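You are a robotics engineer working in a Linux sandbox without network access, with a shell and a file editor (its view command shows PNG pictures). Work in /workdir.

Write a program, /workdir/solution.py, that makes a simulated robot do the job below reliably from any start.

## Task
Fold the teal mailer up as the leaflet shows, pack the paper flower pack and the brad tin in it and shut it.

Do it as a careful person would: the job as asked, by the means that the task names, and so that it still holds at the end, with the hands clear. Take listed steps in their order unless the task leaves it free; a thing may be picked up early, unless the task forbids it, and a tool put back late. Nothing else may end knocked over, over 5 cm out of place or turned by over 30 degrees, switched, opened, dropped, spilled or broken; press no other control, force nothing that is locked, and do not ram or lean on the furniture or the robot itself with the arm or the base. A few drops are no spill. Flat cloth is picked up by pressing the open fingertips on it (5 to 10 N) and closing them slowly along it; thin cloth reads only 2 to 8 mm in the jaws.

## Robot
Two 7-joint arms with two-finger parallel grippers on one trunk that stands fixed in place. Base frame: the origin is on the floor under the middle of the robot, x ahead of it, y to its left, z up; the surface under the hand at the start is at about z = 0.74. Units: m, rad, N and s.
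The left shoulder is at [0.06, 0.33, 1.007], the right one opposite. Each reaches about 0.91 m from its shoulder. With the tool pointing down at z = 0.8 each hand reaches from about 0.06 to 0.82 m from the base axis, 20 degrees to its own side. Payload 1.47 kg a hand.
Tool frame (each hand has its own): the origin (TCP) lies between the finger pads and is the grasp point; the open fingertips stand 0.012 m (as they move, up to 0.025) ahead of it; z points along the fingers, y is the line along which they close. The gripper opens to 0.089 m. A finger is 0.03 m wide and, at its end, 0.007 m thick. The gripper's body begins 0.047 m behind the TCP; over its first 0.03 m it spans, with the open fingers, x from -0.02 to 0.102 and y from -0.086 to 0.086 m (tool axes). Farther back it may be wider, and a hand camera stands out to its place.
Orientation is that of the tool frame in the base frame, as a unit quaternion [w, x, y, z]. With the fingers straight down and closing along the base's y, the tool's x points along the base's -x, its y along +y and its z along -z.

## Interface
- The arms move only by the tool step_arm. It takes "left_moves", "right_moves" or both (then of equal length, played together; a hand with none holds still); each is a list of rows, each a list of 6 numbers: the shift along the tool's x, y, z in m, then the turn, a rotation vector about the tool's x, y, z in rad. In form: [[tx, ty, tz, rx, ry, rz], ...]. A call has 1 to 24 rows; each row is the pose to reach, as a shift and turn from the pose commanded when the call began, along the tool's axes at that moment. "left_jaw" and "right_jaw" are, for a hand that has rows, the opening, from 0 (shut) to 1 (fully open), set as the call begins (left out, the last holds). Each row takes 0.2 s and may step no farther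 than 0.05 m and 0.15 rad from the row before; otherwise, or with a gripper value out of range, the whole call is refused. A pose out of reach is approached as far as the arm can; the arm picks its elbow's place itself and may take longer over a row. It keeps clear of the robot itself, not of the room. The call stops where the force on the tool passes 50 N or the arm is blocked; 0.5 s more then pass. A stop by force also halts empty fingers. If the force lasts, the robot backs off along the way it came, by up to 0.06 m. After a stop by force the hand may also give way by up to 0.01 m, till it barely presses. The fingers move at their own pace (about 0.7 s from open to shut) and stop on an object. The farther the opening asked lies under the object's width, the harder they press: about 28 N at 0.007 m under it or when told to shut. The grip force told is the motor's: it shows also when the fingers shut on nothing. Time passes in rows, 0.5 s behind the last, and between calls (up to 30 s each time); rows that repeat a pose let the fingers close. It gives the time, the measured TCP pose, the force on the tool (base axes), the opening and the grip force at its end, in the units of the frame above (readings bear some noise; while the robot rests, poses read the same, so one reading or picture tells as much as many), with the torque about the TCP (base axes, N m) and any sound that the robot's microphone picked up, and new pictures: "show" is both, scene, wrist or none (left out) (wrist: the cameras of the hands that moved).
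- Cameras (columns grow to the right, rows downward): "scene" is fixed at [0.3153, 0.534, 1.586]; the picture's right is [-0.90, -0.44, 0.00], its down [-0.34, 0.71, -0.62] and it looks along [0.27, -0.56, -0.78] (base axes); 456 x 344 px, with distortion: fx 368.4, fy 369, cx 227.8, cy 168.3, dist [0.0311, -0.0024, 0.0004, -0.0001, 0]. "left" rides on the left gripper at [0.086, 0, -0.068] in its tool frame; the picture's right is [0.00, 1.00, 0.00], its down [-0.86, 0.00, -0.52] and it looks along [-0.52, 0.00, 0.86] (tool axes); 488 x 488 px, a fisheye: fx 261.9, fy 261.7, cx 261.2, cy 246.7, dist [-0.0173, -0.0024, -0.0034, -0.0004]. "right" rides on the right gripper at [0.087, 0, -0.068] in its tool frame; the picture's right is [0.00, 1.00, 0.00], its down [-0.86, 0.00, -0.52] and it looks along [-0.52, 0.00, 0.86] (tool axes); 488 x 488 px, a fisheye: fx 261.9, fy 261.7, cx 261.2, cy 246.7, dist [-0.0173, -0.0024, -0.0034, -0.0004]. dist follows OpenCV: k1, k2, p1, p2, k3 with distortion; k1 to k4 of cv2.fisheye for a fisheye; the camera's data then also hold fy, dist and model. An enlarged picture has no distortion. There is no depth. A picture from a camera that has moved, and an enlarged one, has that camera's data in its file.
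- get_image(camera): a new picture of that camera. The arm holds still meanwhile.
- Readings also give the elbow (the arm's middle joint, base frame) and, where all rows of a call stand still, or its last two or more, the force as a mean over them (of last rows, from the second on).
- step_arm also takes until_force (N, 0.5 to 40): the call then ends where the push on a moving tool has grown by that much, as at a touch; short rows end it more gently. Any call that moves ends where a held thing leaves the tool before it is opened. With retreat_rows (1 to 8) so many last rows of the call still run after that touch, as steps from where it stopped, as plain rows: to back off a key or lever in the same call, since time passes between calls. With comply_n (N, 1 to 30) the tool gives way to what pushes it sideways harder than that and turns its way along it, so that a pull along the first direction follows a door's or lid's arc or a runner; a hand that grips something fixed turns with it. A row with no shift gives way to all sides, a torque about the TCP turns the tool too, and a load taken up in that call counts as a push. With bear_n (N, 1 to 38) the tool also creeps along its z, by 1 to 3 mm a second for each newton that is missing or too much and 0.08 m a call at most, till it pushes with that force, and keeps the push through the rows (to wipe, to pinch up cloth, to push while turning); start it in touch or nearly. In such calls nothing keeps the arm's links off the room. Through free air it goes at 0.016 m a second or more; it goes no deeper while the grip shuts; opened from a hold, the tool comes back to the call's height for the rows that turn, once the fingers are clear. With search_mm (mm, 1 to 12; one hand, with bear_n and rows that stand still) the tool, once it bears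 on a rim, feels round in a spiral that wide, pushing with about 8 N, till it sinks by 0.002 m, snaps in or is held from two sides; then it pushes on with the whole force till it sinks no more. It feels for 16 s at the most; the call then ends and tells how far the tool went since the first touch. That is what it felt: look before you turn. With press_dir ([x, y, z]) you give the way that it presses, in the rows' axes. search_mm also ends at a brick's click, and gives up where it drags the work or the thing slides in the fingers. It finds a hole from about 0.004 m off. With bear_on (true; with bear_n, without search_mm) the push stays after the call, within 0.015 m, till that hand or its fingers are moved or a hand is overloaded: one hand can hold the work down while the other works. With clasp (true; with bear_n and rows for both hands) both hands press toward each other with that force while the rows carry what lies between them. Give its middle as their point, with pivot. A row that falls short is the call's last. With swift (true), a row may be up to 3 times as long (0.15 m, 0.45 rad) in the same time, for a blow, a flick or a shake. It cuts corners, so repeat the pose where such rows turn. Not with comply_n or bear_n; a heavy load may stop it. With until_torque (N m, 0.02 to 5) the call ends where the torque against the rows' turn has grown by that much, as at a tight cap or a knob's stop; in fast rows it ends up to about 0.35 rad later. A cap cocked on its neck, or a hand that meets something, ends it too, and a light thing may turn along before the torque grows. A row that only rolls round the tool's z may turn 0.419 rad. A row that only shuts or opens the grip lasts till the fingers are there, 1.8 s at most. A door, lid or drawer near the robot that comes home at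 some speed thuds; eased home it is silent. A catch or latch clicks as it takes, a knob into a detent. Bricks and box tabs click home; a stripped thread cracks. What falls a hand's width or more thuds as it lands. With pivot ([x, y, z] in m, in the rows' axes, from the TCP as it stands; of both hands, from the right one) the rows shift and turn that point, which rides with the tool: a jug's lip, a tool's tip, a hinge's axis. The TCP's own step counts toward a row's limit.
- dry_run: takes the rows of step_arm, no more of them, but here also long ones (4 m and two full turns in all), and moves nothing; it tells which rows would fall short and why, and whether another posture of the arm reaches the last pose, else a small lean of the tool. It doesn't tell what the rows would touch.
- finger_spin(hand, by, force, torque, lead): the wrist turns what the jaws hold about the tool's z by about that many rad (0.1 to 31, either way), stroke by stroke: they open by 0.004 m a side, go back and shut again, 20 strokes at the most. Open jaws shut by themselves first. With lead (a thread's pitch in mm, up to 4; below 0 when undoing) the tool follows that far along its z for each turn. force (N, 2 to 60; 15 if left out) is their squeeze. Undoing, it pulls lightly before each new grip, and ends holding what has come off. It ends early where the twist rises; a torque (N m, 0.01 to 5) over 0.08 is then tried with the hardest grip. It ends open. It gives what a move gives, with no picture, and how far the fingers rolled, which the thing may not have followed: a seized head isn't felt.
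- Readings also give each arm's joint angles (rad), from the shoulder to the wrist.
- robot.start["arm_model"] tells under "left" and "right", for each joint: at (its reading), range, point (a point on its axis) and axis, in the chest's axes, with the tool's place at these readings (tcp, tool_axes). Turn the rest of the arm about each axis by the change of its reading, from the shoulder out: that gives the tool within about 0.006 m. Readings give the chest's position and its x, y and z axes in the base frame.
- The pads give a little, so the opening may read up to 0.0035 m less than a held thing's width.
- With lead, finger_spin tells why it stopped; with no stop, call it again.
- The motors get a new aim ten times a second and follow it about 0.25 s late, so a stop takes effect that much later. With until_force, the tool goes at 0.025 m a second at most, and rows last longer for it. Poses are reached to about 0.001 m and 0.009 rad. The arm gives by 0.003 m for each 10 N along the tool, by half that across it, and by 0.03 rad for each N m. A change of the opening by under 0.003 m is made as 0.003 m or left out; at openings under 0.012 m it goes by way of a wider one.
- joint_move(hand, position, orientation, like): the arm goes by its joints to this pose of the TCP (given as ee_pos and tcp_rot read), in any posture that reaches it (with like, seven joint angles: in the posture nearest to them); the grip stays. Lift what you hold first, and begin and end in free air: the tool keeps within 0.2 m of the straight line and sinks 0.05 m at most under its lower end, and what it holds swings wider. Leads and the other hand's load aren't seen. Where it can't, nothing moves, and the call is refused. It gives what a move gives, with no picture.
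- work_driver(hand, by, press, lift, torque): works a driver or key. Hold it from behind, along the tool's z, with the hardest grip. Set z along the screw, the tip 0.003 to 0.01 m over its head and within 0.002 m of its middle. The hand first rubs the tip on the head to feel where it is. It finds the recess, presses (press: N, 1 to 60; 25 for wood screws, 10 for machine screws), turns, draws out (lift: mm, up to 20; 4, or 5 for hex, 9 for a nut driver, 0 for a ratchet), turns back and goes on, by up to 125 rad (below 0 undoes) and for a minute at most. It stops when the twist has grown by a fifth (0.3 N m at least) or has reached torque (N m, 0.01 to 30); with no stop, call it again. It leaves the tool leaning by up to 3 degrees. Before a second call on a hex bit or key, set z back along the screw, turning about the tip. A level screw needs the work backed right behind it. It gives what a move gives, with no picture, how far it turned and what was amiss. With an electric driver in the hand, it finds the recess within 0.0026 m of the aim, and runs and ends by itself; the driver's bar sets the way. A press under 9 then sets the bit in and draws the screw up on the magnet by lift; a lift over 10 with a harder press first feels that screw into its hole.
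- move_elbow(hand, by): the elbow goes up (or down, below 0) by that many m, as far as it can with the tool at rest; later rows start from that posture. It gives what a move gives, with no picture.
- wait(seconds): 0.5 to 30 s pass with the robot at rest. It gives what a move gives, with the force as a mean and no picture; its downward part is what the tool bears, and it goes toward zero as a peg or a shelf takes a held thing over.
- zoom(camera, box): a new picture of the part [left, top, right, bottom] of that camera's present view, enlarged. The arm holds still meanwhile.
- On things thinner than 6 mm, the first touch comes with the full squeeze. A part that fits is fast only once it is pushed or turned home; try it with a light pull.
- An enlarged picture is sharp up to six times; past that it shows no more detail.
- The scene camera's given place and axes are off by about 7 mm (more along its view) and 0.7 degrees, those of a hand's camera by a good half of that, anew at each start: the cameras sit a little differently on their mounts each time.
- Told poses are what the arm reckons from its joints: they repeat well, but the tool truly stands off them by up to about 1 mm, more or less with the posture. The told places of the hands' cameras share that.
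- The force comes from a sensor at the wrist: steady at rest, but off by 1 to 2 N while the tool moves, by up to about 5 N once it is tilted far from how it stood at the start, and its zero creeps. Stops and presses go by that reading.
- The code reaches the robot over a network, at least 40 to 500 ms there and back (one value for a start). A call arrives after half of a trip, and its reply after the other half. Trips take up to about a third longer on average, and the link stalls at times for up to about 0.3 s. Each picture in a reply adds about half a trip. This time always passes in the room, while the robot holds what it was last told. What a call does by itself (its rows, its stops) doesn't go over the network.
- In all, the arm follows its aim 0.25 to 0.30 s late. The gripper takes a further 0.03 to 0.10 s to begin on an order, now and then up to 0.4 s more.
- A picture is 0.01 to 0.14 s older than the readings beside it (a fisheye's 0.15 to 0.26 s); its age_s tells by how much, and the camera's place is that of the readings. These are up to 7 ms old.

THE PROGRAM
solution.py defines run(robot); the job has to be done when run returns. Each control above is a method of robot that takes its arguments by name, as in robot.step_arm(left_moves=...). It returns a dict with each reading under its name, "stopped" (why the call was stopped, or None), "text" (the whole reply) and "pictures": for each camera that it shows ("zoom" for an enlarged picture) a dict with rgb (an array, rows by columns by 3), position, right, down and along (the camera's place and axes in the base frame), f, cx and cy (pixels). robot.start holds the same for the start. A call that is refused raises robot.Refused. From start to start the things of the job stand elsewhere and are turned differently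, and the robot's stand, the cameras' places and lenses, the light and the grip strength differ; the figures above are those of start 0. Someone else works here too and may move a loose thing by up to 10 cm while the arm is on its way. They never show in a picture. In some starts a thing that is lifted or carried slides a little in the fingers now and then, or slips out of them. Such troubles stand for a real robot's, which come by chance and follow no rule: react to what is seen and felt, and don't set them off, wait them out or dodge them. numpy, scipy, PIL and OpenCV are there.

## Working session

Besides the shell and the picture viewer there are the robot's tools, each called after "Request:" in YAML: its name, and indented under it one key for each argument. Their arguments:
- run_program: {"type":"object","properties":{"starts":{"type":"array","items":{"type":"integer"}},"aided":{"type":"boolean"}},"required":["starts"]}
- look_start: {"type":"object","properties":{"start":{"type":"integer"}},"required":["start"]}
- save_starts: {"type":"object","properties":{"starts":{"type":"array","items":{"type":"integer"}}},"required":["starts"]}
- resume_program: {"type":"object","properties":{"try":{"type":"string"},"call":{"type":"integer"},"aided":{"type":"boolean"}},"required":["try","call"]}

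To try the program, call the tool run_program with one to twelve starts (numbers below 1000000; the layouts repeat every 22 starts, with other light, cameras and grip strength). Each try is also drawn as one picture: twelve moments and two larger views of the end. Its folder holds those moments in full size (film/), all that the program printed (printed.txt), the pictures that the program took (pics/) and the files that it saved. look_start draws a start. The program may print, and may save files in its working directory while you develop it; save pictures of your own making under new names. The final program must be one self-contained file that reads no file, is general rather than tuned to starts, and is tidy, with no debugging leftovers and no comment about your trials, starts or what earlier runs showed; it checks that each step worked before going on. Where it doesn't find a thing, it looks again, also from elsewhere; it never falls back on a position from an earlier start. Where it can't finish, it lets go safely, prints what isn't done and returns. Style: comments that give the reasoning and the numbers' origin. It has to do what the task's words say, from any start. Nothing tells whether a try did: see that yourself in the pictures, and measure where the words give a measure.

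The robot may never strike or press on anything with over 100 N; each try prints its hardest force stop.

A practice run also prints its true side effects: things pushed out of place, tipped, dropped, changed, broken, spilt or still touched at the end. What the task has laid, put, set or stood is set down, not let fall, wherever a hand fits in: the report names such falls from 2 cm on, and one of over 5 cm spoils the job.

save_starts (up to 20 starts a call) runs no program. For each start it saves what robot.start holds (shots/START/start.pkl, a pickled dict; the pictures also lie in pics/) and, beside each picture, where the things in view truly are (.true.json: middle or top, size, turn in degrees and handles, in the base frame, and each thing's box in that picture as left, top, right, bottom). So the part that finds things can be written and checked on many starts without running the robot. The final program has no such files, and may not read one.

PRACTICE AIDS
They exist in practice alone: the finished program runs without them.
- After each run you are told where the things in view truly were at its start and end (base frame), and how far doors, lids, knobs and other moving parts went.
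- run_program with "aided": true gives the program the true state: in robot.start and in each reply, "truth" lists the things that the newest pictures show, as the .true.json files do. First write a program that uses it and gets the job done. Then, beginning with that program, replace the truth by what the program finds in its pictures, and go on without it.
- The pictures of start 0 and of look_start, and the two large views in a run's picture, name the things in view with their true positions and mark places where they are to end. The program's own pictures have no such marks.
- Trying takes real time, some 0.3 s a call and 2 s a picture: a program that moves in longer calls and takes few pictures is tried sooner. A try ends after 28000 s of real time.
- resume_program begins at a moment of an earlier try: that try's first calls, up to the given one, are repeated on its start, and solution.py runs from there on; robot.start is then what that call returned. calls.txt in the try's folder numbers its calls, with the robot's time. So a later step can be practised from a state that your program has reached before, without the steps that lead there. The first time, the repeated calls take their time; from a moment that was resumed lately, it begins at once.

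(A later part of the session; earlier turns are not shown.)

```bash
cd /workdir; cat w/s5_task.py
```

```text
# ---------------------------------------------------------------------------------------------
# The job
# ---------------------------------------------------------------------------------------------

TRIES = 4
TABLE_Z = 740               # as the task gives it
HAND_SWEEP = 155            # about an upright tool, hand and camera reach 140
BESIDE = 300                # from the mailer's middle: a hand can turn there, clear of the wing
DROP = 18                   # farther from the middle, the finger links would meet a side wall
# A side strip passes between the wing and the back ear's corner only while the back wall stands
# at 84 to 90.5.
SQUARE = 87.3
WALLS = ("front wall", "back wall")
LID_PARTS = ("lid", "flap", "left wing", "right wing")


def ears(hand):
    return f"{hand} front ear", f"{hand} back ear"


def strip(hand):
    return f"{hand} outer wall", f"{hand} wall top", f"{hand} inner wall"


class Job:
    def __init__(self, robot):
        self.arms = Arms(robot)
        self.mounts = {hand: np.zeros(6) for hand in HANDS}
        self.shape = None
        self.edge = None
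        self.wedge_trim = 0     # how much farther back the wedge has turned out to belong
        self.finished = []
        # Side by side, each clear of the wings (|v| 74) and of the fingers that set the next down.
        self.things = [Thing("paper flower pack", 75, 46, pink, 0, 44),
                       Thing("brad tin", 49, 49, gold, 0.86, -DROP)]

    def steps(self):
        """In order: what is to be done, how, the joints that it moves and what shows it done."""
        def within(least, most, *joints):
            return lambda: all(least < self.shape[joint] < most for joint in joints)

        # Till a side is locked, the lid's weight can tip the mailer over onto its back.
        loose = ("pitch",) + WALLS
        yield "front wall up", self.raise_front_wall, WALLS[:1], within(45, 110, "front wall")
        yield "back wall up", self.raise_back_wall, loose, within(50, 110, "back wall")
        for hand in HANDS:
            yield (f"{hand} ears in", lambda: self.fold_ears(hand), loose + ears(hand),
                   within(84, 125, *ears(hand)))
        for hand in HANDS[::-1]:
            yield (f"{hand} side wall locked", lambda: self.fold_side(hand), loose + strip(hand),
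                   within(78, 102, *WALLS, strip(hand)[0]))
        for thing in self.things:
            yield f"{thing.name} packed", lambda: self.pack(thing), (), lambda: self.packed(thing)
        yield "flap creased", self.crease_flap, LID_PARTS, within(35, 110, "flap")
        # Outside the front wall, the flap would spring back to about 60.
        yield ("flap tucked in", self.tuck_flap, LID_PARTS,
               lambda: self.shape["lid"] > 58 and self.shape["flap"] > 90)
        yield "lid shut", self.shut_lid, LID_PARTS, within(82, 105, "lid", "flap")

    def run(self):
        self.survey()
        for name, action, joints, done in self.steps():
            for _ in range(TRIES):
                before = {joint: self.shape[joint] for joint in joints}
                try:
                    action()
                except Miss as miss:
                    print(f"{name}: {miss}")
                    self.let_go()
                self.look(before)
                if done():
                    self.finished.append(name)
                    break
            else:
                raise Failure(f"{TRIES} tries at '{name}' didn't work")

    def give_up(self, reason):
        self.let_go()
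        try:
            self.arms.park(HANDS)
        except Miss as miss:
            print(f"parking: {miss}")
        left = [name for name, *_ in self.steps() if name not in self.finished]
        print(f"Stopped, because {reason}.  Not done: {', '.join(left)}.")

    # -- Moves in the mailer's frame --------------------------------------------------------

    def move(self, paths, **options):
        frame = frame_of(self.shape)
        self.arms.move({hand: [frame @ pose for pose in path] for hand, path in paths.items()},
                       **options)

    def travel(self, goals, posture, jaws):
        frame = frame_of(self.shape)
        self.arms.travel({hand: frame @ pose for hand, pose in goals.items()}, posture, jaws)

    def pinch(self, hand, pose, posture, jaws=30, standoff=60, thickness=CARD):
        """Slide open fingers over card, ready to stop if they meet its edge, and shut them."""
        self.travel({hand: backed(pose, standoff)}, posture, jaws)
        self.move({hand: [pose]}, until_force=8)
        self.arms.set_jaws({hand: 0})
        self.check_gap(hand, thickness)

    def check_gap(self, hand, width, tolerance=1.7):
        if abs(self.arms.gap(hand) - width) > tolerance:
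            raise Miss(f"the {hand} jaws hold {self.arms.gap(hand):.1f} mm instead of {width}")
        self.arms.holding.add(hand)

    def unpinch(self, hand, standoff=70):
        self.arms.set_jaws({hand: max(24, self.arms.gap(hand) + 14)}, dwell=1)
        self.arms.move({hand: [backed(self.arms.aim[hand], standoff)]}, step=20)

    def pin(self, hand, point, axes, posture, force):
        """Hold flat card down with the shut tip, till the hand is next moved."""
        self.travel({hand: tool(point + 40 * Z, axes)}, posture, 0)
        self.move({hand: [tool(point + 12 * Z, axes)]}, step=8)
        self.arms.touch(hand, frame_of(self.shape) @ tool(point - 6 * Z, axes))
        self.arms.move({hand: [self.arms.aim[hand]]}, dwell=4, bear_n=force, bear_on=True,
                       press_dir=(-self.arms.aim[hand][2, :3]).tolist())
        self.arms.resync(hand)

    def unpin(self, hand, way_out):
        self.lift_off(hand, 32)
        self.move({hand: way_out})

    def lift_off(self, hand, height=40):
        self.arms.move({hand: [shift(z=height) @ self.arms.aim[hand]]}, step=15)
        self.arms.resync(hand)

    def let_go(self):
        """Set down what is carried, open each hand and draw it back along its fingers.  A hand
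        that holds the mailer goes last, so that the other one can't drag it."""
        for hand in sorted(HANDS, key=lambda hand: hand in self.arms.holding):
            if self.arms.tcp(hand)[2, 3] < CROSSING + 60:
                try:
                    if hand in self.arms.holding and self.arms.gap(hand) > 42:
                        self.arms.touch(hand, shift(z=-100) @ self.arms.aim[hand])
                    self.unpinch(hand)
                except Miss as miss:
                    print(f"letting go: {miss}")

    # -- Looking ------------------------------------------------------------------------------

    def views(self, hands=HANDS):
        return [View(hand, self.arms.robot.get_image(camera=hand)["pictures"][hand],
                     self.mounts[hand]) for hand in hands]

    def views_from(self, goals, posture):
        """A picture bears its camera's place, so it also serves if the hand has stopped short."""
        try:
            self.arms.travel(goals, posture, WIDE_OPEN)
        except Miss as miss:
            print(f"on the way to look: {miss}")
        return self.views(goals)

    def survey(self):
        """Find the blank and the table's edge.  The blank's known outline, seen from two
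        directions, also shows how each camera sits on its mount."""
        for x, y in ((530, 180), (600, 200), (480, 140)):
            top = self.views_from({hand: survey_pose(hand, x, y) for hand in HANDS}, "down")
            self.shape = find_blank(top, TABLE_Z)
            if self.shape is None:
                continue
            sides = self.views_from({hand: viewpoint(hand) for hand in HANDS}, "side")
            self.mounts = {hand: np.zeros(6) for hand in HANDS}
            self.shape, match = fine_fit(top + sides, self.shape, (), self.mounts)
            self.edge = find_table_edge(top, self.shape)
            if match > 0.6 and self.edge is not None:
                for thing in self.things:
                    thing.place = thing.find(top, TABLE_Z, self.edge)
                return
        raise Failure("the flat mailer is nowhere to be seen")

    def look(self, before=()):
        """With both hands free: the mailer's place and the joints that have been worked on.  These
        stand as expected, or have sprung back halfway, or stand as `before`.  Where that doesn't
        explain the pictures, all joints are fitted, and then the hands look from elsewhere."""
        guesses = [{**self.shape, **{name: (1 - k) * self.shape[name] + k * before[name]
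                                     for name in before}} for k in (0, 0.5, 1)]
        places = [(510, 200, 930), (540, 260, 1010), (480, 160, 1060)]
        if abs(self.shape["y"]) > 100 and self.shape["back wall"] > 30:
            del places[0]       # the upright lid is too near it
        fits = []
        for place in places:
            views = self.views_from({hand: viewpoint(hand, *place) for hand in HANDS}, "side")
            for joints in (tuple(before), JOINTS):
                shape, match = best_fit(views, guesses, joints)
                if match > 0.8:         # a true fit explains 0.85 of the outline or more
                    self.shape = shape
                    return
                fits.append((match, shape))
        match, self.shape = max(fits, key=lambda fit: fit[0])
        if match < 0.6:
            raise Failure("the mailer can't be made out any more")

    def glance(self, joints):
        """The shape as seen from where the hands are, one of them holding the mailer."""
        return best_fit(self.views(), [self.shape], joints)[0]

    # -- Where the work is done -------------------------------------------------------------

    def station(self, name):
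        """Square to the robot on its middle line: with the front wall over the table's edge, near
        enough to reach across the lid, or far enough out for the hands to pass the trunk."""
        x = {"edge": self.edge + FLOOR_U + 16,
             "swing": 450,
             "fold": max(495, self.edge + 75)}[name]
        return {"x": x, "y": 0.0, "yaw": 0.0}

    def way_to(self, place):
        """Shapes along the straight way from where the mailer is."""
        return [{**self.shape, **{name: (1 - k) * self.shape[name] + k * place[name]
                                  for name in PLACE}} for k in np.linspace(0, 1, 9)]

    def is_at(self, place, limits=(6, 20, 4)):
        return all(abs(self.shape[name] - place[name]) < most for name, most in zip(PLACE, limits))

    # -- The things ---------------------------------------------------------------------------

    def hand_for(self, thing):
        return "left" if thing.place[1] > self.shape["y"] else "right"

    def crowds(self, thing, shape):
        """Whether a hand that takes the thing could strike what stands up of the mailer."""
        points = outline_points(shape)
        points = points[points[:, 2] > TABLE_Z + 30, :2]
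        return (np.linalg.norm(points - thing.place[:2], axis=1) < HAND_SWEEP).any()

    def spot_for(self, thing, shapes):
        """The nearest place where a thing is in reach and clear of the blank in all these shapes,
        of the wings, and of the hands, which roll the sides up to 50 beyond the mailer's middle."""
        hand = self.hand_for(thing)
        side = SIDE[hand]
        spots = np.array([thing.place[:2]] + [(x, side * y) for x in range(600, 700, 10)
                                               for y in range(BESIDE + 10, 500, 10)])
        margin = thing.length / 2 + 20
        clear = spots[:, 0] > self.station("fold")["x"] + 50 + margin
        clear &= side * spots[:, 1] > BESIDE
        clear &= np.linalg.norm(spots - SHOULDER[hand], axis=1) < 640
        for shape in shapes:
            clear &= distance_to_blank(shape, spots) > margin
        if not clear.any():
            raise Failure(f"there is no room to set the {thing.name} aside")
        return min(spots[clear], key=lambda spot: np.linalg.norm(spot - thing.place[:2]))

    def search(self, thing):
        """Look down on the table from one place after another."""
        for x, y in ((600, 330), (600, -330), (520, 450), (520, -450), (460, 170), (460, -170)):
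            hand = "left" if y > 0 else "right"
            views = self.views_from({hand: rigid(facing(Z, X), (x, y, 1040))}, "far")
            thing.place = thing.find(views, TABLE_Z, self.edge)
            self.arms.park([hand])
            if thing.place is not None:
                return
        raise Failure(f"the {thing.name} is nowhere to be seen")

    def sight(self, hand, thing, place, height):
        """Find a thing from over it.  Where a lamp's glare bleaches it, or the hand hides it, the
        hand turns to look from other sides."""
        views = []
        for heading in (place[2], *(SIDE[hand] * vec(40, 200, 120))):
            self.arms.move({hand: [thing_grip(*place[:2], heading, TABLE_Z + height, thing.width)]},
                           dwell=1)
            views += self.views([hand])
            found = thing.find(views[-1:], TABLE_Z, self.edge, 0.8)
            if found is not None:
                return found
        return thing.find(views, TABLE_Z, self.edge)

    def pick(self, thing):
        """Hover over a thing till a picture finds it where the hand is, then take it."""
        hand = self.hand_for(thing)
        # Of the two ways round, the one that keeps the wrist's last joint off its limit.
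        heading = SIDE[hand] * 60
        if thing.oblong:
            heading = SIDE[hand] * 120 + wrap(thing.place[2] - SIDE[hand] * 120, 180)
        place = vec(*thing.place[:2], heading)
        self.arms.travel({hand: thing_grip(*place, TABLE_Z + 110, thing.width)}, "down", WIDE_OPEN)
        for height in (110, 45, 45, 45):
            thing.place = self.sight(hand, thing, place, height)
            if thing.place is None or self.crowds(thing, self.shape):
                raise Miss(f"the {thing.name} isn't where it was")
            change = thing.place - place
            change[2] = wrap(change[2], 180) * thing.oblong
            place += change
            if height < 110 and np.abs(change).max() < 3:
                break
        self.arms.move({hand: [thing_grip(*place, TABLE_Z + 45, thing.width)]}, dwell=1)
        self.arms.move({hand: [thing_grip(*place, TABLE_Z, thing.width)]}, until_force=5,
                       jaws={hand: thing.width + 26})
        self.arms.set_jaws({hand: thing.width - 8})
        self.check_gap(hand, thing.width, 3.5)
        thing.place = place
        return hand

    def carry_thing(self, hand, thing, place, lift):
        """Up to `lift` over the table, and across to a place."""
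        self.arms.move({hand: [thing_grip(*between, TABLE_Z + lift, thing.width)
                               for between in np.linspace(thing.place, place, 6)]}, step=20)
        self.check_gap(hand, thing.width, 3.5)
        thing.place = place

    def set_down(self, hand, thing, z):
< truncated lines 306-441 >
...off their told places by up to 1, so each feels for the table itself.
        heights = {}
        for hand, pose in corners(end, 6, level(-6)).items():
            self.arms.touch(hand, frame_of(self.shape) @ pose)
            heights[hand] = apply(self.arms.tcp(hand), TIP * Z)[2] - TABLE_Z - 0.3
            if heights[hand] > CARD / 2:
                raise Miss(f"the {hand} hand has come down on the card")
            self.lift_off(hand, 7)
        go(6, heights, step=4)
        # Squeezed, the card would slip under a tip: the cage has play till it has come to rest.
        go(2, heights, step=3)
        self.arms.move({hand: [frame_of(shape) @ pose for shape in way]
                        for hand, pose in corners(end, 2, heights).items()}, step=5)
        self.shape = way[-1]
        go(1, heights, step=1)
        go(3, level(30), step=10)
        self.look()

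    def raise_front_wall(self):
        """The right hand pins the floor.  The left one scoops up the overhanging wall, pinches it
        and bends it as far as its flat ears allow."""
        for _ in range(TRIES):
            if not self.is_at(self.station("edge")):
                self.bring_to_edge()
        if not self.is_at(self.station("edge")):
            raise Miss("the blank isn't at the table's edge")
        pin_axes = tilted("right", 15, X)
        self.pin("right", vec(15, -45, CARD), pin_axes, "far", 22)
        below = shift(z=-8) @ scoop("left", 0, 50)
        self.travel({"left": shift(-25, 0, 70) @ below}, "fork", 50)
        self.move({"left": [shift(x=-25) @ below, below]}, until_force=6)
        self.move({"left": [scoop("left", fold, 50) for fold in sweep(0, 45, 5)]}, step=6)
        for gap in (36, 22, 10):
            self.move({"left": [scoop("left", 45, gap)]}, jaws={"left": gap}, dwell=1)
        self.move({"left": [scoop("left", 45, CARD)]}, jaws={"left": 0}, dwell=3)
        self.check_gap("left", CARD)
        self.move({"left": [wall_grip("left", fold, **FORK) for fold in sweep(45, 90, 7)]})
        # The arms give a little under the scoop's thrust; a new grip takes that strain out.
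        for gap in (13, 0):
            self.arms.set_jaws({"left": gap})
        self.check_gap("left", CARD)
        self.unpin("right", [tool(vec(15, -200, 120), pin_axes)])
        self.move({"left": [wall_grip("left", fold, **FORK)
                            for fold in np.r_[sweep(90, 125, 7), sweep(125, 90, 7)]]})
        self.release_front_wall("left", FORK, "swing")

    def grip_front_wall(self, hand, grip, posture):
        fold, pitch = self.shape["front wall"], self.shape["pitch"]
        self.pinch(hand, wall_grip(hand, fold, pitch=pitch, **grip), posture, 36, 80)
        self.move({hand: [wall_grip(hand, fold + k * (90 - fold), pitch=(1 - k) * pitch, **grip)
                          for k in np.linspace(0, 1, 8)]}, step=15)
        self.shape.update({"front wall": 90, "pitch": 0})

    def carry(self, hand, grip, place):
        self.shape.update(place)
        self.move({hand: [wall_grip(hand, 90, **grip)]}, step=10)

    def release_front_wall(self, hand, grip, station):
        """Ease the wall back to where it rests, so that it doesn't snap from the fingers."""
        self.carry(hand, grip, self.station(station))
        self.move({hand: [wall_grip(hand, fold, **grip) for fold in sweep(90, 70, 7)]})
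        self.unpinch(hand)
        self.shape["front wall"] = 68

    def recentre(self):
        """Bring the mailer back, if it has been moved after its walls were locked."""
        if not self.is_at(self.station("fold"), (15, 25, 8)):
            hand = "left" if self.shape["y"] > 0 else "right"
            self.grip_front_wall(hand, VISE, "vise")
            self.bring_back(hand)

    def bring_back(self, hand):
        self.carry(hand, VISE, self.station("fold"))
        self.unpinch(hand)
        self.look()

    def raise_back_wall(self):
        """With the flap pinned, the floor is swung over onto the lid by its front wall, which
        unfolds meanwhile to spare the wrist.  Bent by 143, the back wall then rests at about 65.
        The swing needs the elbow far out, and the room has space for that on the left."""
        self.grip_front_wall("left", SWING, "swing")
        self.carry("left", SWING, self.station("swing"))
        pin_axes = tilted("right", 15, -Y)
        self.pin("right", vec(248, -35, CARD), pin_axes, "far", 12)

        def swing(first, last):
            self.move({"left": [wall_grip("left", 90 - 58 * pitch / 140, pitch=pitch, **SWING)
                                for pitch in sweep(first, last, 5)]}, step=15)

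        swing(0, 143)
        swing(143, 80)
        self.unpin("right", [tool(vec(*point), pin_axes)
                             for point in ((248, -200, 60), (100, -260, 150))])
        swing(80, 0)
        self.shape.update({"back wall": 65, "lid": 2})
        self.release_front_wall("left", SWING, "fold")

    # -- Ears and sides -----------------------------------------------------------------------

    def fold_ears(self, hand):
        """Each ear is swept almost onto its wall, from where it springs back to about 95."""
        holder = OTHER[hand]
        self.grip_front_wall(holder, VISE, "vise")
        self.carry(holder, VISE, self.station("fold"))
        self.travel({hand: ear_pose(hand, 95, 180, 60)}, "side", 0)
        for end, u, most in ((1, 95, 170), (-1, -75, 165)):
            self.move({hand: [ear_pose(hand, u, 170), ear_pose(hand, u, 122)]}, step=12)
            self.move({hand: [ear_push(hand, end, fold) for fold in sweep(-10, most, 9)]}, step=8)
            self.move({hand: [ear_push(hand, end, fold) for fold in sweep(most, 70, 12)]
                       + [ear_pose(hand, end * 25, 170, 45)]}, step=15)
        self.shape.update({"back wall": 62, **dict.fromkeys(ears(hand), 95)})
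        self.release_front_wall(holder, VISE, "fold")

    def square_walls(self, hand):
        """This hand rights the back wall and wedges both walls; the other one then leaves the
        front wall and pinches the far ears together, which holds the walls up."""
        holder = OTHER[hand]
        self.grip_front_wall(holder, VISE, "vise")
        self.carry(holder, VISE, self.station("fold"))
        # The back wall sinks a little as the mailer is handled, and the front wall may have slid
        # along the jaws.  Across them, the grip tells the mailer's place better than a picture.
        self.arms.travel({hand: viewpoint(hand)}, "side", WIDE_OPEN)
        seen = self.glance(WALLS + ears(hand))
        self.shape.update({name: seen[name] for name in ("y", "back wall") + ears(hand)})
        lean = 90 - self.shape["back wall"] + 2         # the wall lags the tip by 2
        v = WALL_V + 35 * np.mean([cos(self.shape[ear]) for ear in ears(hand)])

        def wedge(*arguments, **options):
            return shift(x=self.wedge_trim) @ wedge_pose(hand, v, *arguments, **options)

        self.travel({hand: shift(x=-20) @ wedge(lean, 100)}, "down", 0)
        self.move({hand: [wedge(lean, 67)]}, until_force=6)
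        # Sent this deep, the tip seats itself between the ears though the mailer be 3 off.
        wedged = shift(z=-4.5) @ wedge(1, rock=4.5)
        self.move({hand: [wedge(angle) for angle in sweep(lean, 1, 5)] + [wedged]}, step=3)
        self.unpinch(holder, 80)
        self.pinch(holder, side_grip(holder), "down", 40, 80)
        self.move({hand: [shift(x, SIDE[hand] * y, z) @ wedged
                          for x, y, z in ((0, -3, 12), (0, -3, 36), (-20, 80, 76))]}, step=20)
        self.shape.update(dict.fromkeys(WALLS, SQUARE))
        self.arms.travel({hand: viewpoint(hand)}, "side", WIDE_OPEN)
        error = self.glance(WALLS)["back wall"] - SQUARE
        if abs(error) > 3.3:
            # Each mm that the tip works farther back raises the wall by about 1 more, till it
            # misses the front ear and both walls fall.
            self.wedge_trim -= 3 if error < -12 else np.clip(error, -3, 3)
            raise Miss(f"the back wall stands {error:.0f} degrees off")

    def fold_side(self, hand):
        holder = OTHER[hand]
        self.arms.heard = ""
        first = self.shape[strip(holder)[0]] < 78
        if first:
            self.square_walls(hand)
        else:
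            self.recentre()
            self.pinch(holder, side_grip(holder), "down", 30, 80, TOP + CARD)

        def tipped(lift):
            """The holder tips the mailer about its own side, to make room under the strip."""
            return turn(X, SIDE[hand] * lift, (0, SIDE[holder] * FLOOR_V, 0)) @ side_grip(holder)

        def under(k):
            """From 14 below the tipped strip (k = 0) to holding it at 50, the floor level (1)."""
            return shift(z=14 * (k - 1)) @ strip_push(hand, 15 + 35 * k, 0, 45, 62, 15 * (1 - k))

        shares = np.linspace(0, 1, 11)
        self.travel({hand: shift(0, SIDE[hand] * 50, 84) @ under(0)}, "roll", ROLL_GAP)
        self.move({holder: [tipped(lift) for lift in (5, 10, 15)]})
        self.move({hand: [shift(y=SIDE[hand] * 45) @ under(0), under(0)]}, step=12)
        self.move({holder: [tipped(15 * (1 - k)) for k in shares],
                   hand: [under(k) for k in shares]})
        self.shape.update(zip(strip(hand), (44, 7, 6)))     # each of its hinges yields a little
        if first and abs(self.glance(WALLS + strip(hand)[:1])["back wall"] - SQUARE) > 4.5:
            raise Miss("the ears have slid in the jaws")

        # The outer wall comes up, then the inner wall goes over till the jaws straddle both.
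        self.move({hand: [strip_push(hand, 50 + 40 * k, 0, 45, 62 - 17 * k) for k in shares]
                   + [strip_push(hand, 90, 45 * k, 45 - 9 * k, 45 - 7 * k) for k in shares]
                   + [strip_push(hand, 90, 45 + 45 * k, 36 - 9 * k, 38 - 8 * k) for k in shares]})
        self.move({hand: [roll_pose(hand, 90.2, z, tilt, ROLL_GAP, -1)
                          for z, tilt in ((44, 24), (34, 14), (24, 4), (8, 0))]}, step=3)
        self.shape.update(dict.fromkeys(strip(hand), 90))
        # Gripped this low, the tabs are squeezed across the floor to their slots.
        for gap in (26, 18, 10, 0):
            self.move({hand: [roll_pose(hand, 90, 8, 0, max(gap + 2, 9), -1)]},
                      jaws={hand: gap}, step=3, dwell=2)
        self.arms.set_jaws({hand: 24}, dwell=1)
        self.lift_off(hand, 70)
        # The wall's top stands at 64 and gives; sent to 53, the tip presses it level with 17 N,
        # which clicks the tabs home.
        self.arms.set_jaws({hand: 0}, dwell=2)
        for depth in (53.5, 52):
            self.move({hand: [roll_pose(hand, 82, z, 0, 0, 0) for z in (66, depth)]}, step=3)
            self.move({hand: [roll_pose(hand, 85, 90, 0, 0, 0)]}, step=10)
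            if self.arms.heard.count("click") >= 2:
                break
        self.unpinch(holder, 80)

    # -- Lid ----------------------------------------------------------------------------------

    def crease_flap(self):
        """The left hand holds the lid by its wing.  Bent by 100, the flap rests at about 50."""
        self.recentre()
        lid = Lid(self.shape)
        self.pinch("left", lid.wing_grip("left", self.shape["left wing"], lid.lean), "wing")
        self.pinch("right", lid.flap_grip("right", self.shape["flap"]), "flap")
        folds = np.r_[sweep(self.shape["flap"], 100, 7), sweep(100, 52, 7)]
        self.move({"right": [lid.flap_grip("right", fold) for fold in folds]})
        self.unpinch("right")
        self.unpinch("left")
        self.shape["flap"] = 50

    def lower_lid(self, lid):
        """Both hands fold the wings in and lower the lid by them as far as the fingers fit."""
        for hand in HANDS:
            self.pinch(hand, lid.wing_grip(hand, self.shape[hand + " wing"], lid.lean), "wing")
        self.move({hand: [lid.wing_grip(hand, (1 - k) * self.shape[hand + " wing"] + k * 92,
                                        (1 - k) * lid.lean) for k in np.linspace(0, 1, 16)]
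                   + [lid.wing_grip(hand, 92, lean) for lean in sweep(0, 54, 5)]
                   + [lid.wing_grip(hand, 88, 54)] for hand in HANDS})
        self.shape.update({"lid": 53, "left wing": 88, "right wing": 88})

    def leave_wing(self, hand, lid):
        beside = shift(y=3 * SIDE[hand]) @ lid.wing_grip(hand, 88, 54)
        away = shift(y=47 * SIDE[hand]) @ backed(beside, 42)
        self.move({hand: [beside]}, jaws={hand: 22}, dwell=1)
        self.move({hand: [backed(beside, 42), away, shift(z=70) @ away]}, step=12)
        self.arms.resync(hand)

    def tuck_flap(self):
        """Let go now, the lid would spring up again and the flap's 4 N would push the mailer away.
        So the right hand braces both before the left one leaves its wing for the flap."""
        lid = Lid(self.shape)
        wings_out = lid.lean < 35
        if wings_out:
            self.lower_lid(lid)
            self.leave_wing("right", lid)
        braced = lid.brace("right", 56)
        self.travel({"right": shift(25, 0, 40) @ braced}, "side", lid.BRACE_GAP)
        self.move({"right": [shift(5, 0, 12) @ braced, braced]}, step=6)
        # Lean of the lid, and lean, fold and reach for the tip on the flap.  The tip keeps
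        # sliding toward the hinge, for then its friction holds the lid up against the brace.
        # The flap passes over the front wall at a lean of 56 and is inside it from 60 on.
        stages = ((56, 53, 50, 51), (56, 53, 66, 48), (56, 53, 82, 46), (56, 53, 98, 44),
                  (56, 53, 113, 42), (61, 59, 112, 41), (67, 65, 109, 33), (73, 71, 104, 24))
        ready = lid.flap_push("left", *stages[0][1:], clearance=30)
        if wings_out:
            self.leave_wing("left", lid)
            self.move({"left": [ready]}, jaws={"left": 0})
        else:
            self.travel({"left": ready}, "wing", 0)
        self.move({"left": [lid.flap_push("left", *stage[1:]) for stage in stages],
                   "right": [lid.brace("right", stage[0]) for stage in stages]}, step=5)
        clear = lid.flap_push("left", *stages[-1][1:], clearance=30)
        self.move({"left": [clear, shift(0, 120, 60) @ clear]}, step=20)
        self.move({"right": [shift(12, 0, 40) @ lid.brace("right", stages[-1][0])]}, step=8)
        self.shape.update({"lid": 66, "flap": 105})

    def shut_lid(self):
        """Pressed 3 below its place, which is about 10 N, the lid lies on the walls."""
        lid = Lid(self.shape)
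        self.travel({"right": shift(z=25) @ lid.press("right", lid.lean)}, "far", 0)
        self.move({"right": [lid.press("right", lean) for lean in sweep(lid.lean, 90, 6)]
                   + [shift(z=-3) @ lid.press("right", 90)]}, step=3)
        self.lift_off("right", 60)
        self.shape.update({"lid": 180 - self.shape["back wall"], "flap": 90})


def run(robot):
    job = Job(robot)
    try:
        job.run()
    except (Failure, Miss) as trouble:
        job.give_up(trouble)
```

```bash
cd /workdir; sed -n 303,445p w/s5_task.py
```

```text
        thing.place = place

    def set_down(self, hand, thing, z):
        """By touch, since the thing may have slid down in the fingers."""
        try:
            self.arms.move({hand: [thing_grip(*thing.place, z + 4, thing.width)]}, until_force=3)
            self.arms.touch(hand, thing_grip(*thing.place, z - 4, thing.width))
        except Miss:
            if self.arms.tcp(hand)[2, 3] > z + TIP + 20:
                raise
        self.arms.set_jaws({hand: thing.width + 5})

    def set_aside(self, thing, shapes):
        """Move a thing out of the way, if it is in it."""
        if thing.place is None:
            self.search(thing)
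        if np.array_equal(self.spot_for(thing, shapes), thing.place[:2]):
            return
        hand = self.pick(thing)
        self.carry_thing(hand, thing, vec(*self.spot_for(thing, shapes), SIDE[hand] * 60), 9)
        self.set_down(hand, thing, TABLE_Z)
        self.lift_off(hand)

    def make_room(self, thing):
        """One hand draws the mailer away while the other takes a thing from its side."""
        hand = self.hand_for(thing)
        holder = OTHER[hand]
        place = self.station("fold")
        while self.crowds(thing, {**self.shape, **place, "y": place["y"] + 15 * SIDE[hand]}):
            place["y"] -= 10 * SIDE[hand]
        self.grip_front_wall(holder, VISE, "vise")
        self.carry(holder, VISE, place)
        self.set_aside(thing, ())
        self.arms.park([hand])
        self.bring_back(holder)

    def in_tray(self, u, v, heading=0):
        return vec(*apply(frame_of(self.shape), (u, v, 0))[:2], self.shape["yaw"] + heading)

    def place_in_tray(self, thing):
        """A thing's u and v, or None if it is not known to be in the mailer."""
        if thing.place is not None:
            u, v, _ = apply(np.linalg.inv(frame_of(self.shape)), (*thing.place[:2], 0))
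            if abs(u) < FLOOR_U and abs(v) < FLOOR_V:
                return u, v
        return None

    def pack(self, thing):
        if thing.place is None:
            self.search(thing)
        inside = self.place_in_tray(thing) is not None
        if not inside and self.crowds(thing, self.shape):
            self.make_room(thing)
        hand = self.hand_for(thing)
        if inside:
            self.travel({hand: thing_grip(2, 0, 0, WALL + 20, 0)}, "down", 0)
        else:
            self.recentre()
            self.put_in(self.pick(thing), thing)
        if not self.in_slot(thing):
            self.push_to_slot(hand, thing)

    def put_in(self, hand, thing):
        """The thing stays low as long as it can, where a slip does no harm, and goes round the
        wing."""
        side = SIDE[hand]
        beside = self.in_tray(0, side * BESIDE, side * 20)
        self.carry_thing(hand, thing, beside, 9)
        self.carry_thing(hand, thing, self.in_tray(2, side * 150, side * 10), 9)
        self.carry_thing(hand, thing, self.in_tray(2, min(thing.slot, DROP)), WALL + 12)
        try:
            self.set_down(hand, thing, TABLE_Z + CARD)
        except Miss:
            # It has met a wall, from where it would fall.
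            self.carry_thing(hand, thing, beside, WALL + 12)
            self.set_down(hand, thing, TABLE_Z)
            raise
        self.lift_off(hand, WALL + 15)

    def push_to_slot(self, hand, thing):
        """Shut fingers push the first thing on to the left, to make room for the second."""
        u, v = self.place_in_tray(thing)

        def behind(centre, z):
            """At the height of the thing's top, each of the shut fingers is 13 thick."""
            return thing_grip(u, centre - thing.width / 2 - 13, 0, z, 0)

        self.move({hand: [behind(v - 7, WALL + 20)]}, jaws={hand: 0}, dwell=2)
        self.move({hand: [behind(v - 7, CARD), behind(thing.slot, CARD)]}, until_force=6)
        self.move({hand: [behind(thing.slot - 4, z) for z in (CARD, WALL + 20)]}, step=20)

    def in_slot(self, thing):
        """In the mailer and, if it is to be pushed aside there, far enough."""
        place = self.place_in_tray(thing)
        return place is not None and (thing.slot <= DROP or place[1] > thing.slot - 6)

    def packed(self, thing):
        """Look into the mailer from just over the top of its upright flap."""
        hand = "left" if thing.slot > 0 else "right"
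        over = frame_of(self.shape) @ thing_grip(15, 2 * thing.slot, 0, 235, 0)
        thing.place = thing.find(self.views_from({hand: over}, "down"), TABLE_Z + CARD, self.edge)
        self.arms.park([hand])
        return self.in_slot(thing)

    # -- Front and back wall ----------------------------------------------------------------

    def bring_to_edge(self):
        """Friction alone doesn't move the blank truly, so two shut tips, down on the table, cage
        it by opposite corners and carry it."""
        way = self.way_to(self.station("edge"))
        for thing in self.things:
            self.set_aside(thing, way + [{**self.shape, **self.station("fold")}])
        self.look()
        # The blank lags by the cage's play.
        goal = self.station("edge")
        goal["x"] += np.clip(goal["x"] - self.shape["x"], -3, 3)
        way = self.way_to(goal)

        def corners(end, clearance, heights):
            return {hand: corner_pose(hand, end * SIDE[hand], clearance, heights[hand])
                    for hand in HANDS}

        def level(z):
            return dict.fromkeys(HANDS, z)

        def strain(end):
            tips = {hand: (frame_of(self.shape) @ pose)[:2, 3]
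                    for hand, pose in corners(end, 6, level(0)).items()}
            return max(np.linalg.norm(tip - SHOULDER[hand])
                       + 1000 * (tip[0] < self.edge + 5) for hand, tip in tips.items())

        def go(clearance, heights, **options):
            self.move({hand: [pose] for hand, pose in corners(end, clearance, heights).items()},
                      **options)

        end = min((1, -1), key=strain)
        self.travel(corners(end, 6, level(40)), "far", 0)
        go(6, level(7), until_force=5)
        # The arms stand off their told places by up to 1, so each feels for the table itself.
        heights = {}
        for hand, pose in corners(end, 6, level(-6)).items():
            self.arms.touch(hand, frame_of(self.shape) @ pose)
            heights[hand] = apply(self.arms.tcp(hand), TIP * Z)[2] - TABLE_Z - 0.3
```

```bash
cd /workdir; cat w/s1_core.py w/s2_mailer.py
```

```text
"""Fold the teal mailer, pack the paper flower pack and the brad tin in it and shut it.

The job follows the leaflet: front and back wall up, ears in, side walls up and over till
their tabs click, things in, wings and flap in, lid down.  Folded card springs back to about
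0.55 of the angle that it was bent by, so every crease is either bent well past its place or
held there by one hand till the other has locked it.

Every step starts from a look with both wrist cameras, to which a hinged model of the mailer
is fitted, and ends with another look that tells whether the step has to be done again.

Lengths are in mm, angles in degrees, forces in N; a pose is a 4 x 4 matrix.
"""
import re

import cv2
import numpy as np
from scipy.spatial.transform import Rotation

HANDS = ("left", "right")
SIDE = {"left": 1, "right": -1}
OTHER = {"left": "right", "right": "left"}


class Miss(Exception):
    """A move or a check went wrong; the step may be begun again."""


class Failure(Exception):
    """A step can't be done."""


# ---------------------------------------------------------------------------------------------
# Geometry
# ---------------------------------------------------------------------------------------------

X, Y, Z = np.eye(3)


def sin(degrees):
    return np.sin(np.radians(degrees))


def cos(degrees):
    return np.cos(np.radians(degrees))


def vec(*values):
    return np.array(values, float)


def unit(vectors):
    return vectors / np.linalg.norm(vectors, axis=-1, keepdims=True)


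def wrap(degrees, period=360):
    return (degrees + period / 2) % period - period / 2


def rigid(axes, origin):
    pose = np.eye(4)
    pose[:3, :3], pose[:3, 3] = axes, origin
    return pose


def shift(x=0.0, y=0.0, z=0.0):
    return rigid(np.eye(3), (x, y, z))


def turn(axis, degrees, about=(0, 0, 0)):
    """The turn about a unit axis through a point."""
    axes = cv2.Rodrigues(np.radians(degrees) * np.asarray(axis, float))[0]
    return rigid(axes, about - axes @ about)


def apply(pose, points):
    return np.asarray(points) @ pose[:3, :3].T + pose[:3, 3]


def difference(start, end):
    """Shift and rotation vector (rad) from one pose to another, along the first one's axes."""
    step = np.linalg.inv(start) @ end
    return step[:3, 3], Rotation.from_matrix(step[:3, :3]).as_rotvec()


def moved(pose, offset, rotvec):
    """The inverse of difference."""
    return pose @ rigid(cv2.Rodrigues(np.asarray(rotvec, float))[0], offset)


def sweep(first, last, most):
    """Evenly spaced values from first to last, no more than `most` apart."""
    return np.linspace(first, last, int(np.ceil(abs(last - first) / most)) + 1)


# ---------------------------------------------------------------------------------------------
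# Arms
# ---------------------------------------------------------------------------------------------

SHOULDER = {hand: vec(60, SIDE[hand] * 330) for hand in HANDS}
WIDE_OPEN = 88.8        # the gap that fully open jaws read
ROW_SHIFT = 45          # a row may take 50 mm ...
ROW_TURN = 0.13         # ... and 0.15 rad
ROWS_PER_CALL = 24

# A joint move swings the tool about, so it is made only here, well beside and above the mailer.
PARKING = {hand: vec(430, SIDE[hand] * 280, 1030) for hand in HANDS}
CROSSING = 910          # the height at which a hand clears all but the upright lid
HOP = 0.5               # rad; a joint move this short needs no detour

# Joint angles at the parking place from which the rows of each kind of work stay inside the
# joint ranges, found with the arm model.  The arms are mirror images, so one set serves both.
POSTURES = {
    "side": [-0.26, -0.19, -0.12, 2.27, 0.85, 1.55, -2.18],
    "down": [0.29, -0.36, -0.13, 2.22, -0.05, 1.28, -1.72],
    "far": [0.17, -0.36, -0.03, 2.22, -0.01, 1.28, 0.2],
    "fork": [0.66, -0.98, -0.48, 2.83, -1.04, 0.64, -0.67],
    "swing": [1.02, -1.03, -1.24, 2.5, 0.25, 0.96, -2.01],
    "vise": [-0.06, -0.15, -0.12, 2.07, -2.66, -0.96, -2.05],
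    "roll": [-0.21, 0.02, -0.12, 2.01, -2.43, -1.19, -0.55],
    "wing": [-0.88, -0.41, 0.63, 2.2, 0.64, 1.49, -2.0],
    "flap": [-0.3, -0.1, -0.14, 2.26, 0.94, 1.67, 0.89],
}


def above(pose):
    return shift(z=max(0, CROSSING - pose[2, 3])) @ pose


class Arms:
    """Moves the tools along paths of poses in the base frame."""

    def __init__(self, robot):
        self.robot = robot
        self.reading = robot.start
        self.aim = {hand: self.tcp(hand) for hand in HANDS}
        self.holding = set()        # the hands that have a checked grip on something
        self.heard = ""

    def tcp(self, hand):
        w, x, y, z = self.reading[hand + "_tcp_rot"]
        return rigid(Rotation.from_quat([x, y, z, w]).as_matrix(),
                     1000 * np.array(self.reading[hand + "_ee_pos"]))

    def gap(self, hand):
        return 1000 * self.reading[hand + "_finger_gap"]

    def resync(self, hand, always=False):
        """Rows count from the pose last commanded, which the robot changes after stops and
        presses.  Where the tool bears no load, the measured pose is that pose, give or take
        the 1 mm and 0.009 rad to which poses are reached."""
        offset, rotvec = difference(self.aim[hand], self.tcp(hand))
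        if always or np.linalg.norm(offset) > 2 or np.linalg.norm(rotvec) > 0.018:
            self.aim[hand] = self.tcp(hand)

    def move(self, paths, step=ROW_SHIFT, jaws=None, dwell=0, **options):
        """Run the hands through their paths in lockstep, at most `step` per row, and rest for
        `dwell` rows.  `jaws` are gaps.  Raises Miss where a call stops or falls short."""
        rows = self._rows(paths, step, dwell)
        for hand, gap in (jaws or {}).items():
            options[hand + "_jaw"] = float(min(1.0, gap / WIDE_OPEN))
            self.holding.discard(hand)
        first = 0
        while first < len(next(iter(rows.values()))):
            for hand, poses in rows.items():
                part = poses[first:first + ROWS_PER_CALL]
                steps = [difference(self.aim[hand], pose) for pose in part]
                options[hand + "_moves"] = [np.r_[s / 1000, r].tolist() for s, r in steps]
                self.aim[hand] = part[-1]
            try:
                self._call(self.robot.step_arm, list(rows), **options)
                first += ROWS_PER_CALL
            except Miss as miss:
                # The robot also stops when card that only lay between the pads snaps away.
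                snap = re.search(r"row (\d+) \((\w+) hand\): the held thing left", str(miss))
                if not snap or snap[2] in self.holding:
                    raise
                first += max(1, int(snap[1]) - 1)

    def _rows(self, paths, step, dwell):
        rows = {hand: [self.aim[hand]] for hand in paths}
        for index in range(max(len(path) for path in paths.values())):
            legs = {hand: difference(rows[hand][-1], path[min(index, len(path) - 1)])
                    for hand, path in paths.items()}
            count = max(max(np.linalg.norm(s) / step, np.linalg.norm(r) / ROW_TURN, 1)
                        for s, r in legs.values())
            count = int(np.ceil(count - 1e-6))
            for hand, (s, r) in legs.items():
                start = rows[hand][-1]
                rows[hand] += [moved(start, s * k / count, r * k / count)
                               for k in range(1, count + 1)]
        return {hand: poses[1:] + poses[-1:] * dwell for hand, poses in rows.items()}

    def _call(self, control, hands, **arguments):
        try:
            self.reading = control(**arguments)
            lines = self.reading["text"].splitlines()
            self.heard += " ".join(line for line in lines if line.startswith("heard"))
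            trouble = self.reading["stopped"] or " ".join(
                line for line in lines if "out of reach" in line)
        except self.robot.Refused as refusal:
            trouble = f"refused: {refusal}"
        if trouble:
            for hand in hands:
                self.resync(hand, always=True)
            raise Miss(trouble)

    def touch(self, hand, pose):
        """Creep toward a pose till the tool meets something."""
        try:
            self.move({hand: [pose]}, step=2, until_force=3)
        except Miss:
            if self.reading["stopped"]:
                return
            raise
        raise Miss(f"the {hand} hand touched nothing")

    def set_jaws(self, jaws, dwell=3):
        self.move({hand: [self.aim[hand]] for hand in jaws}, jaws=jaws, dwell=dwell)

    def park(self, hands):
        """Lift free hands clear of the work and take them aside."""
        for hand in hands:
            self.resync(hand)
        try:
            self.move({hand: [above(self.aim[hand]), rigid(self.aim[hand][:3, :3], PARKING[hand])]
                       for hand in hands})
        except Miss:
            # Falling short on a joint limit does no harm here, for joint moves make it up.
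            if self.reading["stopped"]:
                raise

    def travel(self, goals, posture, jaws):
        """Bring free hands to their goals by way of the parking place and a posture."""
        self.park(goals)
        for hand in goals:
            self._change_posture(hand, np.array(POSTURES[posture]))
        self.move({hand: [above(goal), goal] for hand, goal in goals.items()},
                  jaws=dict.fromkeys(goals, jaws), dwell=1)
        for hand in goals:
            self.resync(hand)

    def _change_posture(self, hand, goal):
        """A long joint move may take any detour, so this one goes straight, in short hops.
        Only where the straight way would dip the tool is the way left to the robot."""
        start = np.array(self.reading[hand + "_joint angles"])
        shares = sweep(0, 1, HOP / max(HOP, np.abs(goal - start)[:6].max()))[1:]
        way = start + shares[:, None] * (goal - start)
        if min(self._tool_at(hand, angles)[2, 3] for angles in way) < CROSSING + 15:
            way = [goal]
        for angles in way:
            pose = self._tool_at(hand, angles)
            x, y, z, w = Rotation.from_matrix(pose[:3, :3]).as_quat().tolist()
            self.aim[hand] = pose
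            self._call(self.robot.joint_move, [hand], hand=hand, like=angles.tolist(),
                       position=(pose[:3, 3] / 1000).tolist(), orientation=[w, x, y, z])
        self.resync(hand)

    def _tool_at(self, hand, angles):
        model = self.robot.start["arm_model"][hand]
        pose = rigid(np.transpose(self.reading["chest axes"]),
                     1000 * np.array(self.reading["chest position"]))
        for angle, at, axis, point in zip(angles, model["at"], model["axis"], model["point"]):
            pose = pose @ turn(unit(vec(*axis)), np.degrees(angle - at), 1000 * vec(*point))
        return pose @ rigid(np.transpose(model["tool_axes"]), 1000 * vec(*model["tcp"]))


# ---------------------------------------------------------------------------------------------
# The mailer
#
# Its frame stands on the table under the middle of its floor: u (x) points toward the lid and
# v (y) to the left.  The outline is measured from enlarged pictures of the flat blank.
# A "shape" is a dict of the frame's place (x, y, z, yaw), the pitch of the floor about the back
# hinge and the angle by which each panel is folded up from its parent.
# ---------------------------------------------------------------------------------------------

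CARD = 2.8                  # thickness; the hinges lie halfway through it
FLOOR_U, FLOOR_V = 53.5, 88.3
WALL = 61                   # height of the walls, from hinge to hinge or edge
WALL_V = 85                 # half the length of the front and back wall
EAR_V = 135                 # outer edge of the flat ears
STRIP_U = 55                # half the width of the strips that make the side walls
TOP = 6.7                   # between outer and inner side wall
LID, LID_V = 104, 77
LID_U = FLOOR_U + WALL      # hinge of the flat lid
FLAP_U = LID_U + LID


class Panel:
    """A rigid piece of card.  `outline` is where it lies in the flat blank, and begins with the
    two ends of its hinge; `folds` numbers the sides that are hinges rather than cut edges."""

    def __init__(self, name, parent, outline, folds):
        self.name, self.parent = name, parent
        corners = np.c_[np.array(outline, float), np.full(len(outline), CARD / 2)]
        sense = np.sign(np.cross(corners, np.roll(corners, -1, 0))[:, 2].sum())
        self.pivot = corners[0]
        self.axis = sense * unit(corners[1] - corners[0])
        points, tangents, cut, border = [], [], [], []
        for side, (a, b) in enumerate(zip(corners, np.roll(corners, -1, 0))):
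            count = int(np.ceil(np.linalg.norm(b - a) / 6))
            points += [a + (b - a) * (k + 0.5) / count for k in range(count)]
            border += [a + (b - a) * k / count for k in range(0, count, 4)]
            tangents += [sense * unit(b - a)] * count
            cut += [side not in folds] * count
        self.points, self.tangents = np.array(points), np.array(tangents)
        self.cut, self.border = np.array(cut), np.array(border)
        self.corner = corners[:, :2].min(0) - 2
        self.raster = np.zeros(np.int32(np.ptp(corners[:, :2], axis=0)[::-1] + 5), np.uint8)
        cv2.fillPoly(self.raster, [np.int32(np.round(corners[:, :2] - self.corner))], 1)

    def covers(self, points):
        """Which of these points of the flat blank's plane lie on the panel."""
        cells = np.clip(np.round(points[:, :2] - self.corner), 0, vec(*self.raster.shape)[::-1] - 1)
        return self.raster[cells[:, 1].astype(int), cells[:, 0].astype(int)] > 0


def build_panels():
    def both_sides(half):
        """An outline from its left half, which begins at the hinge."""
        return [(half[0][0], -half[0][1])] + half + [(u, -v) for u, v in half[:0:-1]]

    front_edge = -FLOOR_U - WALL
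    notch = [(front_edge + 11 * sin(a), 11 * cos(a)) for a in (0, 35, 70)]
    flap_corner = [(249.5 + 25 * sin(a), 48 + 25 * cos(a)) for a in (0, 22, 45, 68, 90)]
    panels = [
        Panel("floor", None, both_sides([(FLOOR_U, FLOOR_V), (-FLOOR_U, FLOOR_V)]), range(4)),
        Panel("front wall", "floor",
              both_sides([(-FLOOR_U, WALL_V), (front_edge, WALL_V)] + notch), (0, 1, 9)),
        Panel("back wall", "floor", both_sides([(FLOOR_U, WALL_V), (LID_U, WALL_V)]), range(4)),
        Panel("lid", "back wall", both_sides([(LID_U, LID_V), (FLAP_U, LID_V)]), range(4)),
        Panel("flap", "lid", both_sides([(FLAP_U, 73)] + flap_corner), (0,)),
    ]
    ear = [(57, WALL_V), (112, WALL_V), (110, 111), (96, EAR_V), (61, EAR_V), (57, EAR_V - 4)]
    wing = [(LID_U + along, LID_V + out) for along, out in
            ((97, 0), (2, 0), (3, 7), (7, 15), (13, 24), (21, 33), (33, 43), (47, 53), (79, 53))]
    outer, inner = FLOOR_V + WALL, FLOOR_V + WALL + TOP

    def band(v0, u0, v1, u1):
        return [(-u0, v0), (u0, v0), (u1, v1), (-u1, v1)]

    for hand in HANDS:
        for name, parent, outline, folds in (
                ("front ear", "front wall", [(-u, v) for u, v in ear], (0,)),
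                ("back ear", "back wall", ear, (0,)),
                ("wing", "lid", wing, (0,)),
                ("outer wall", "floor", band(FLOOR_V, STRIP_U, outer, STRIP_U), (0, 2)),
                ("wall top", f"{hand} outer wall", band(outer, STRIP_U, inner, STRIP_U), (0, 2)),
                ("inner wall", f"{hand} wall top", band(inner, 51, 216, 48), (0,))):
            panels.append(Panel(f"{hand} {name}", parent,
                                [(u, SIDE[hand] * v) for u, v in outline], folds))
    return panels


PANELS = build_panels()
PLACE = ("x", "y", "yaw")
JOINTS = ("pitch",) + tuple(panel.name for panel in PANELS[1:])


def flat_shape(x, y, z, yaw):
    return {"x": x, "y": y, "z": z, "yaw": yaw, **dict.fromkeys(JOINTS, 0.0)}


def frame_of(shape):
    return shift(shape["x"], shape["y"], shape["z"]) @ turn(Z, shape["yaw"])


def panel_poses(shape):
    """For each panel, what takes it from the flat blank to the base frame."""
    poses = {"floor": frame_of(shape) @ turn(Y, shape["pitch"], (FLOOR_U, 0, CARD / 2))}
    for panel in PANELS[1:]:
        poses[panel.name] = poses[panel.parent] @ turn(panel.axis, shape[panel.name], panel.pivot)
    return poses


def distance_to_blank(shape, points):
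    """How far points (x, y) are from the flat blank's outline; zero on the blank."""
    local = apply(np.linalg.inv(frame_of(shape)), np.c_[points, np.zeros(len(points))])[:, :2]
    outline = np.vstack([panel.points[:, :2] for panel in PANELS])
    distance = np.linalg.norm(local[:, None] - outline, axis=2).min(1)
    return np.where(np.any([panel.covers(local) for panel in PANELS], 0), 0, distance)
```

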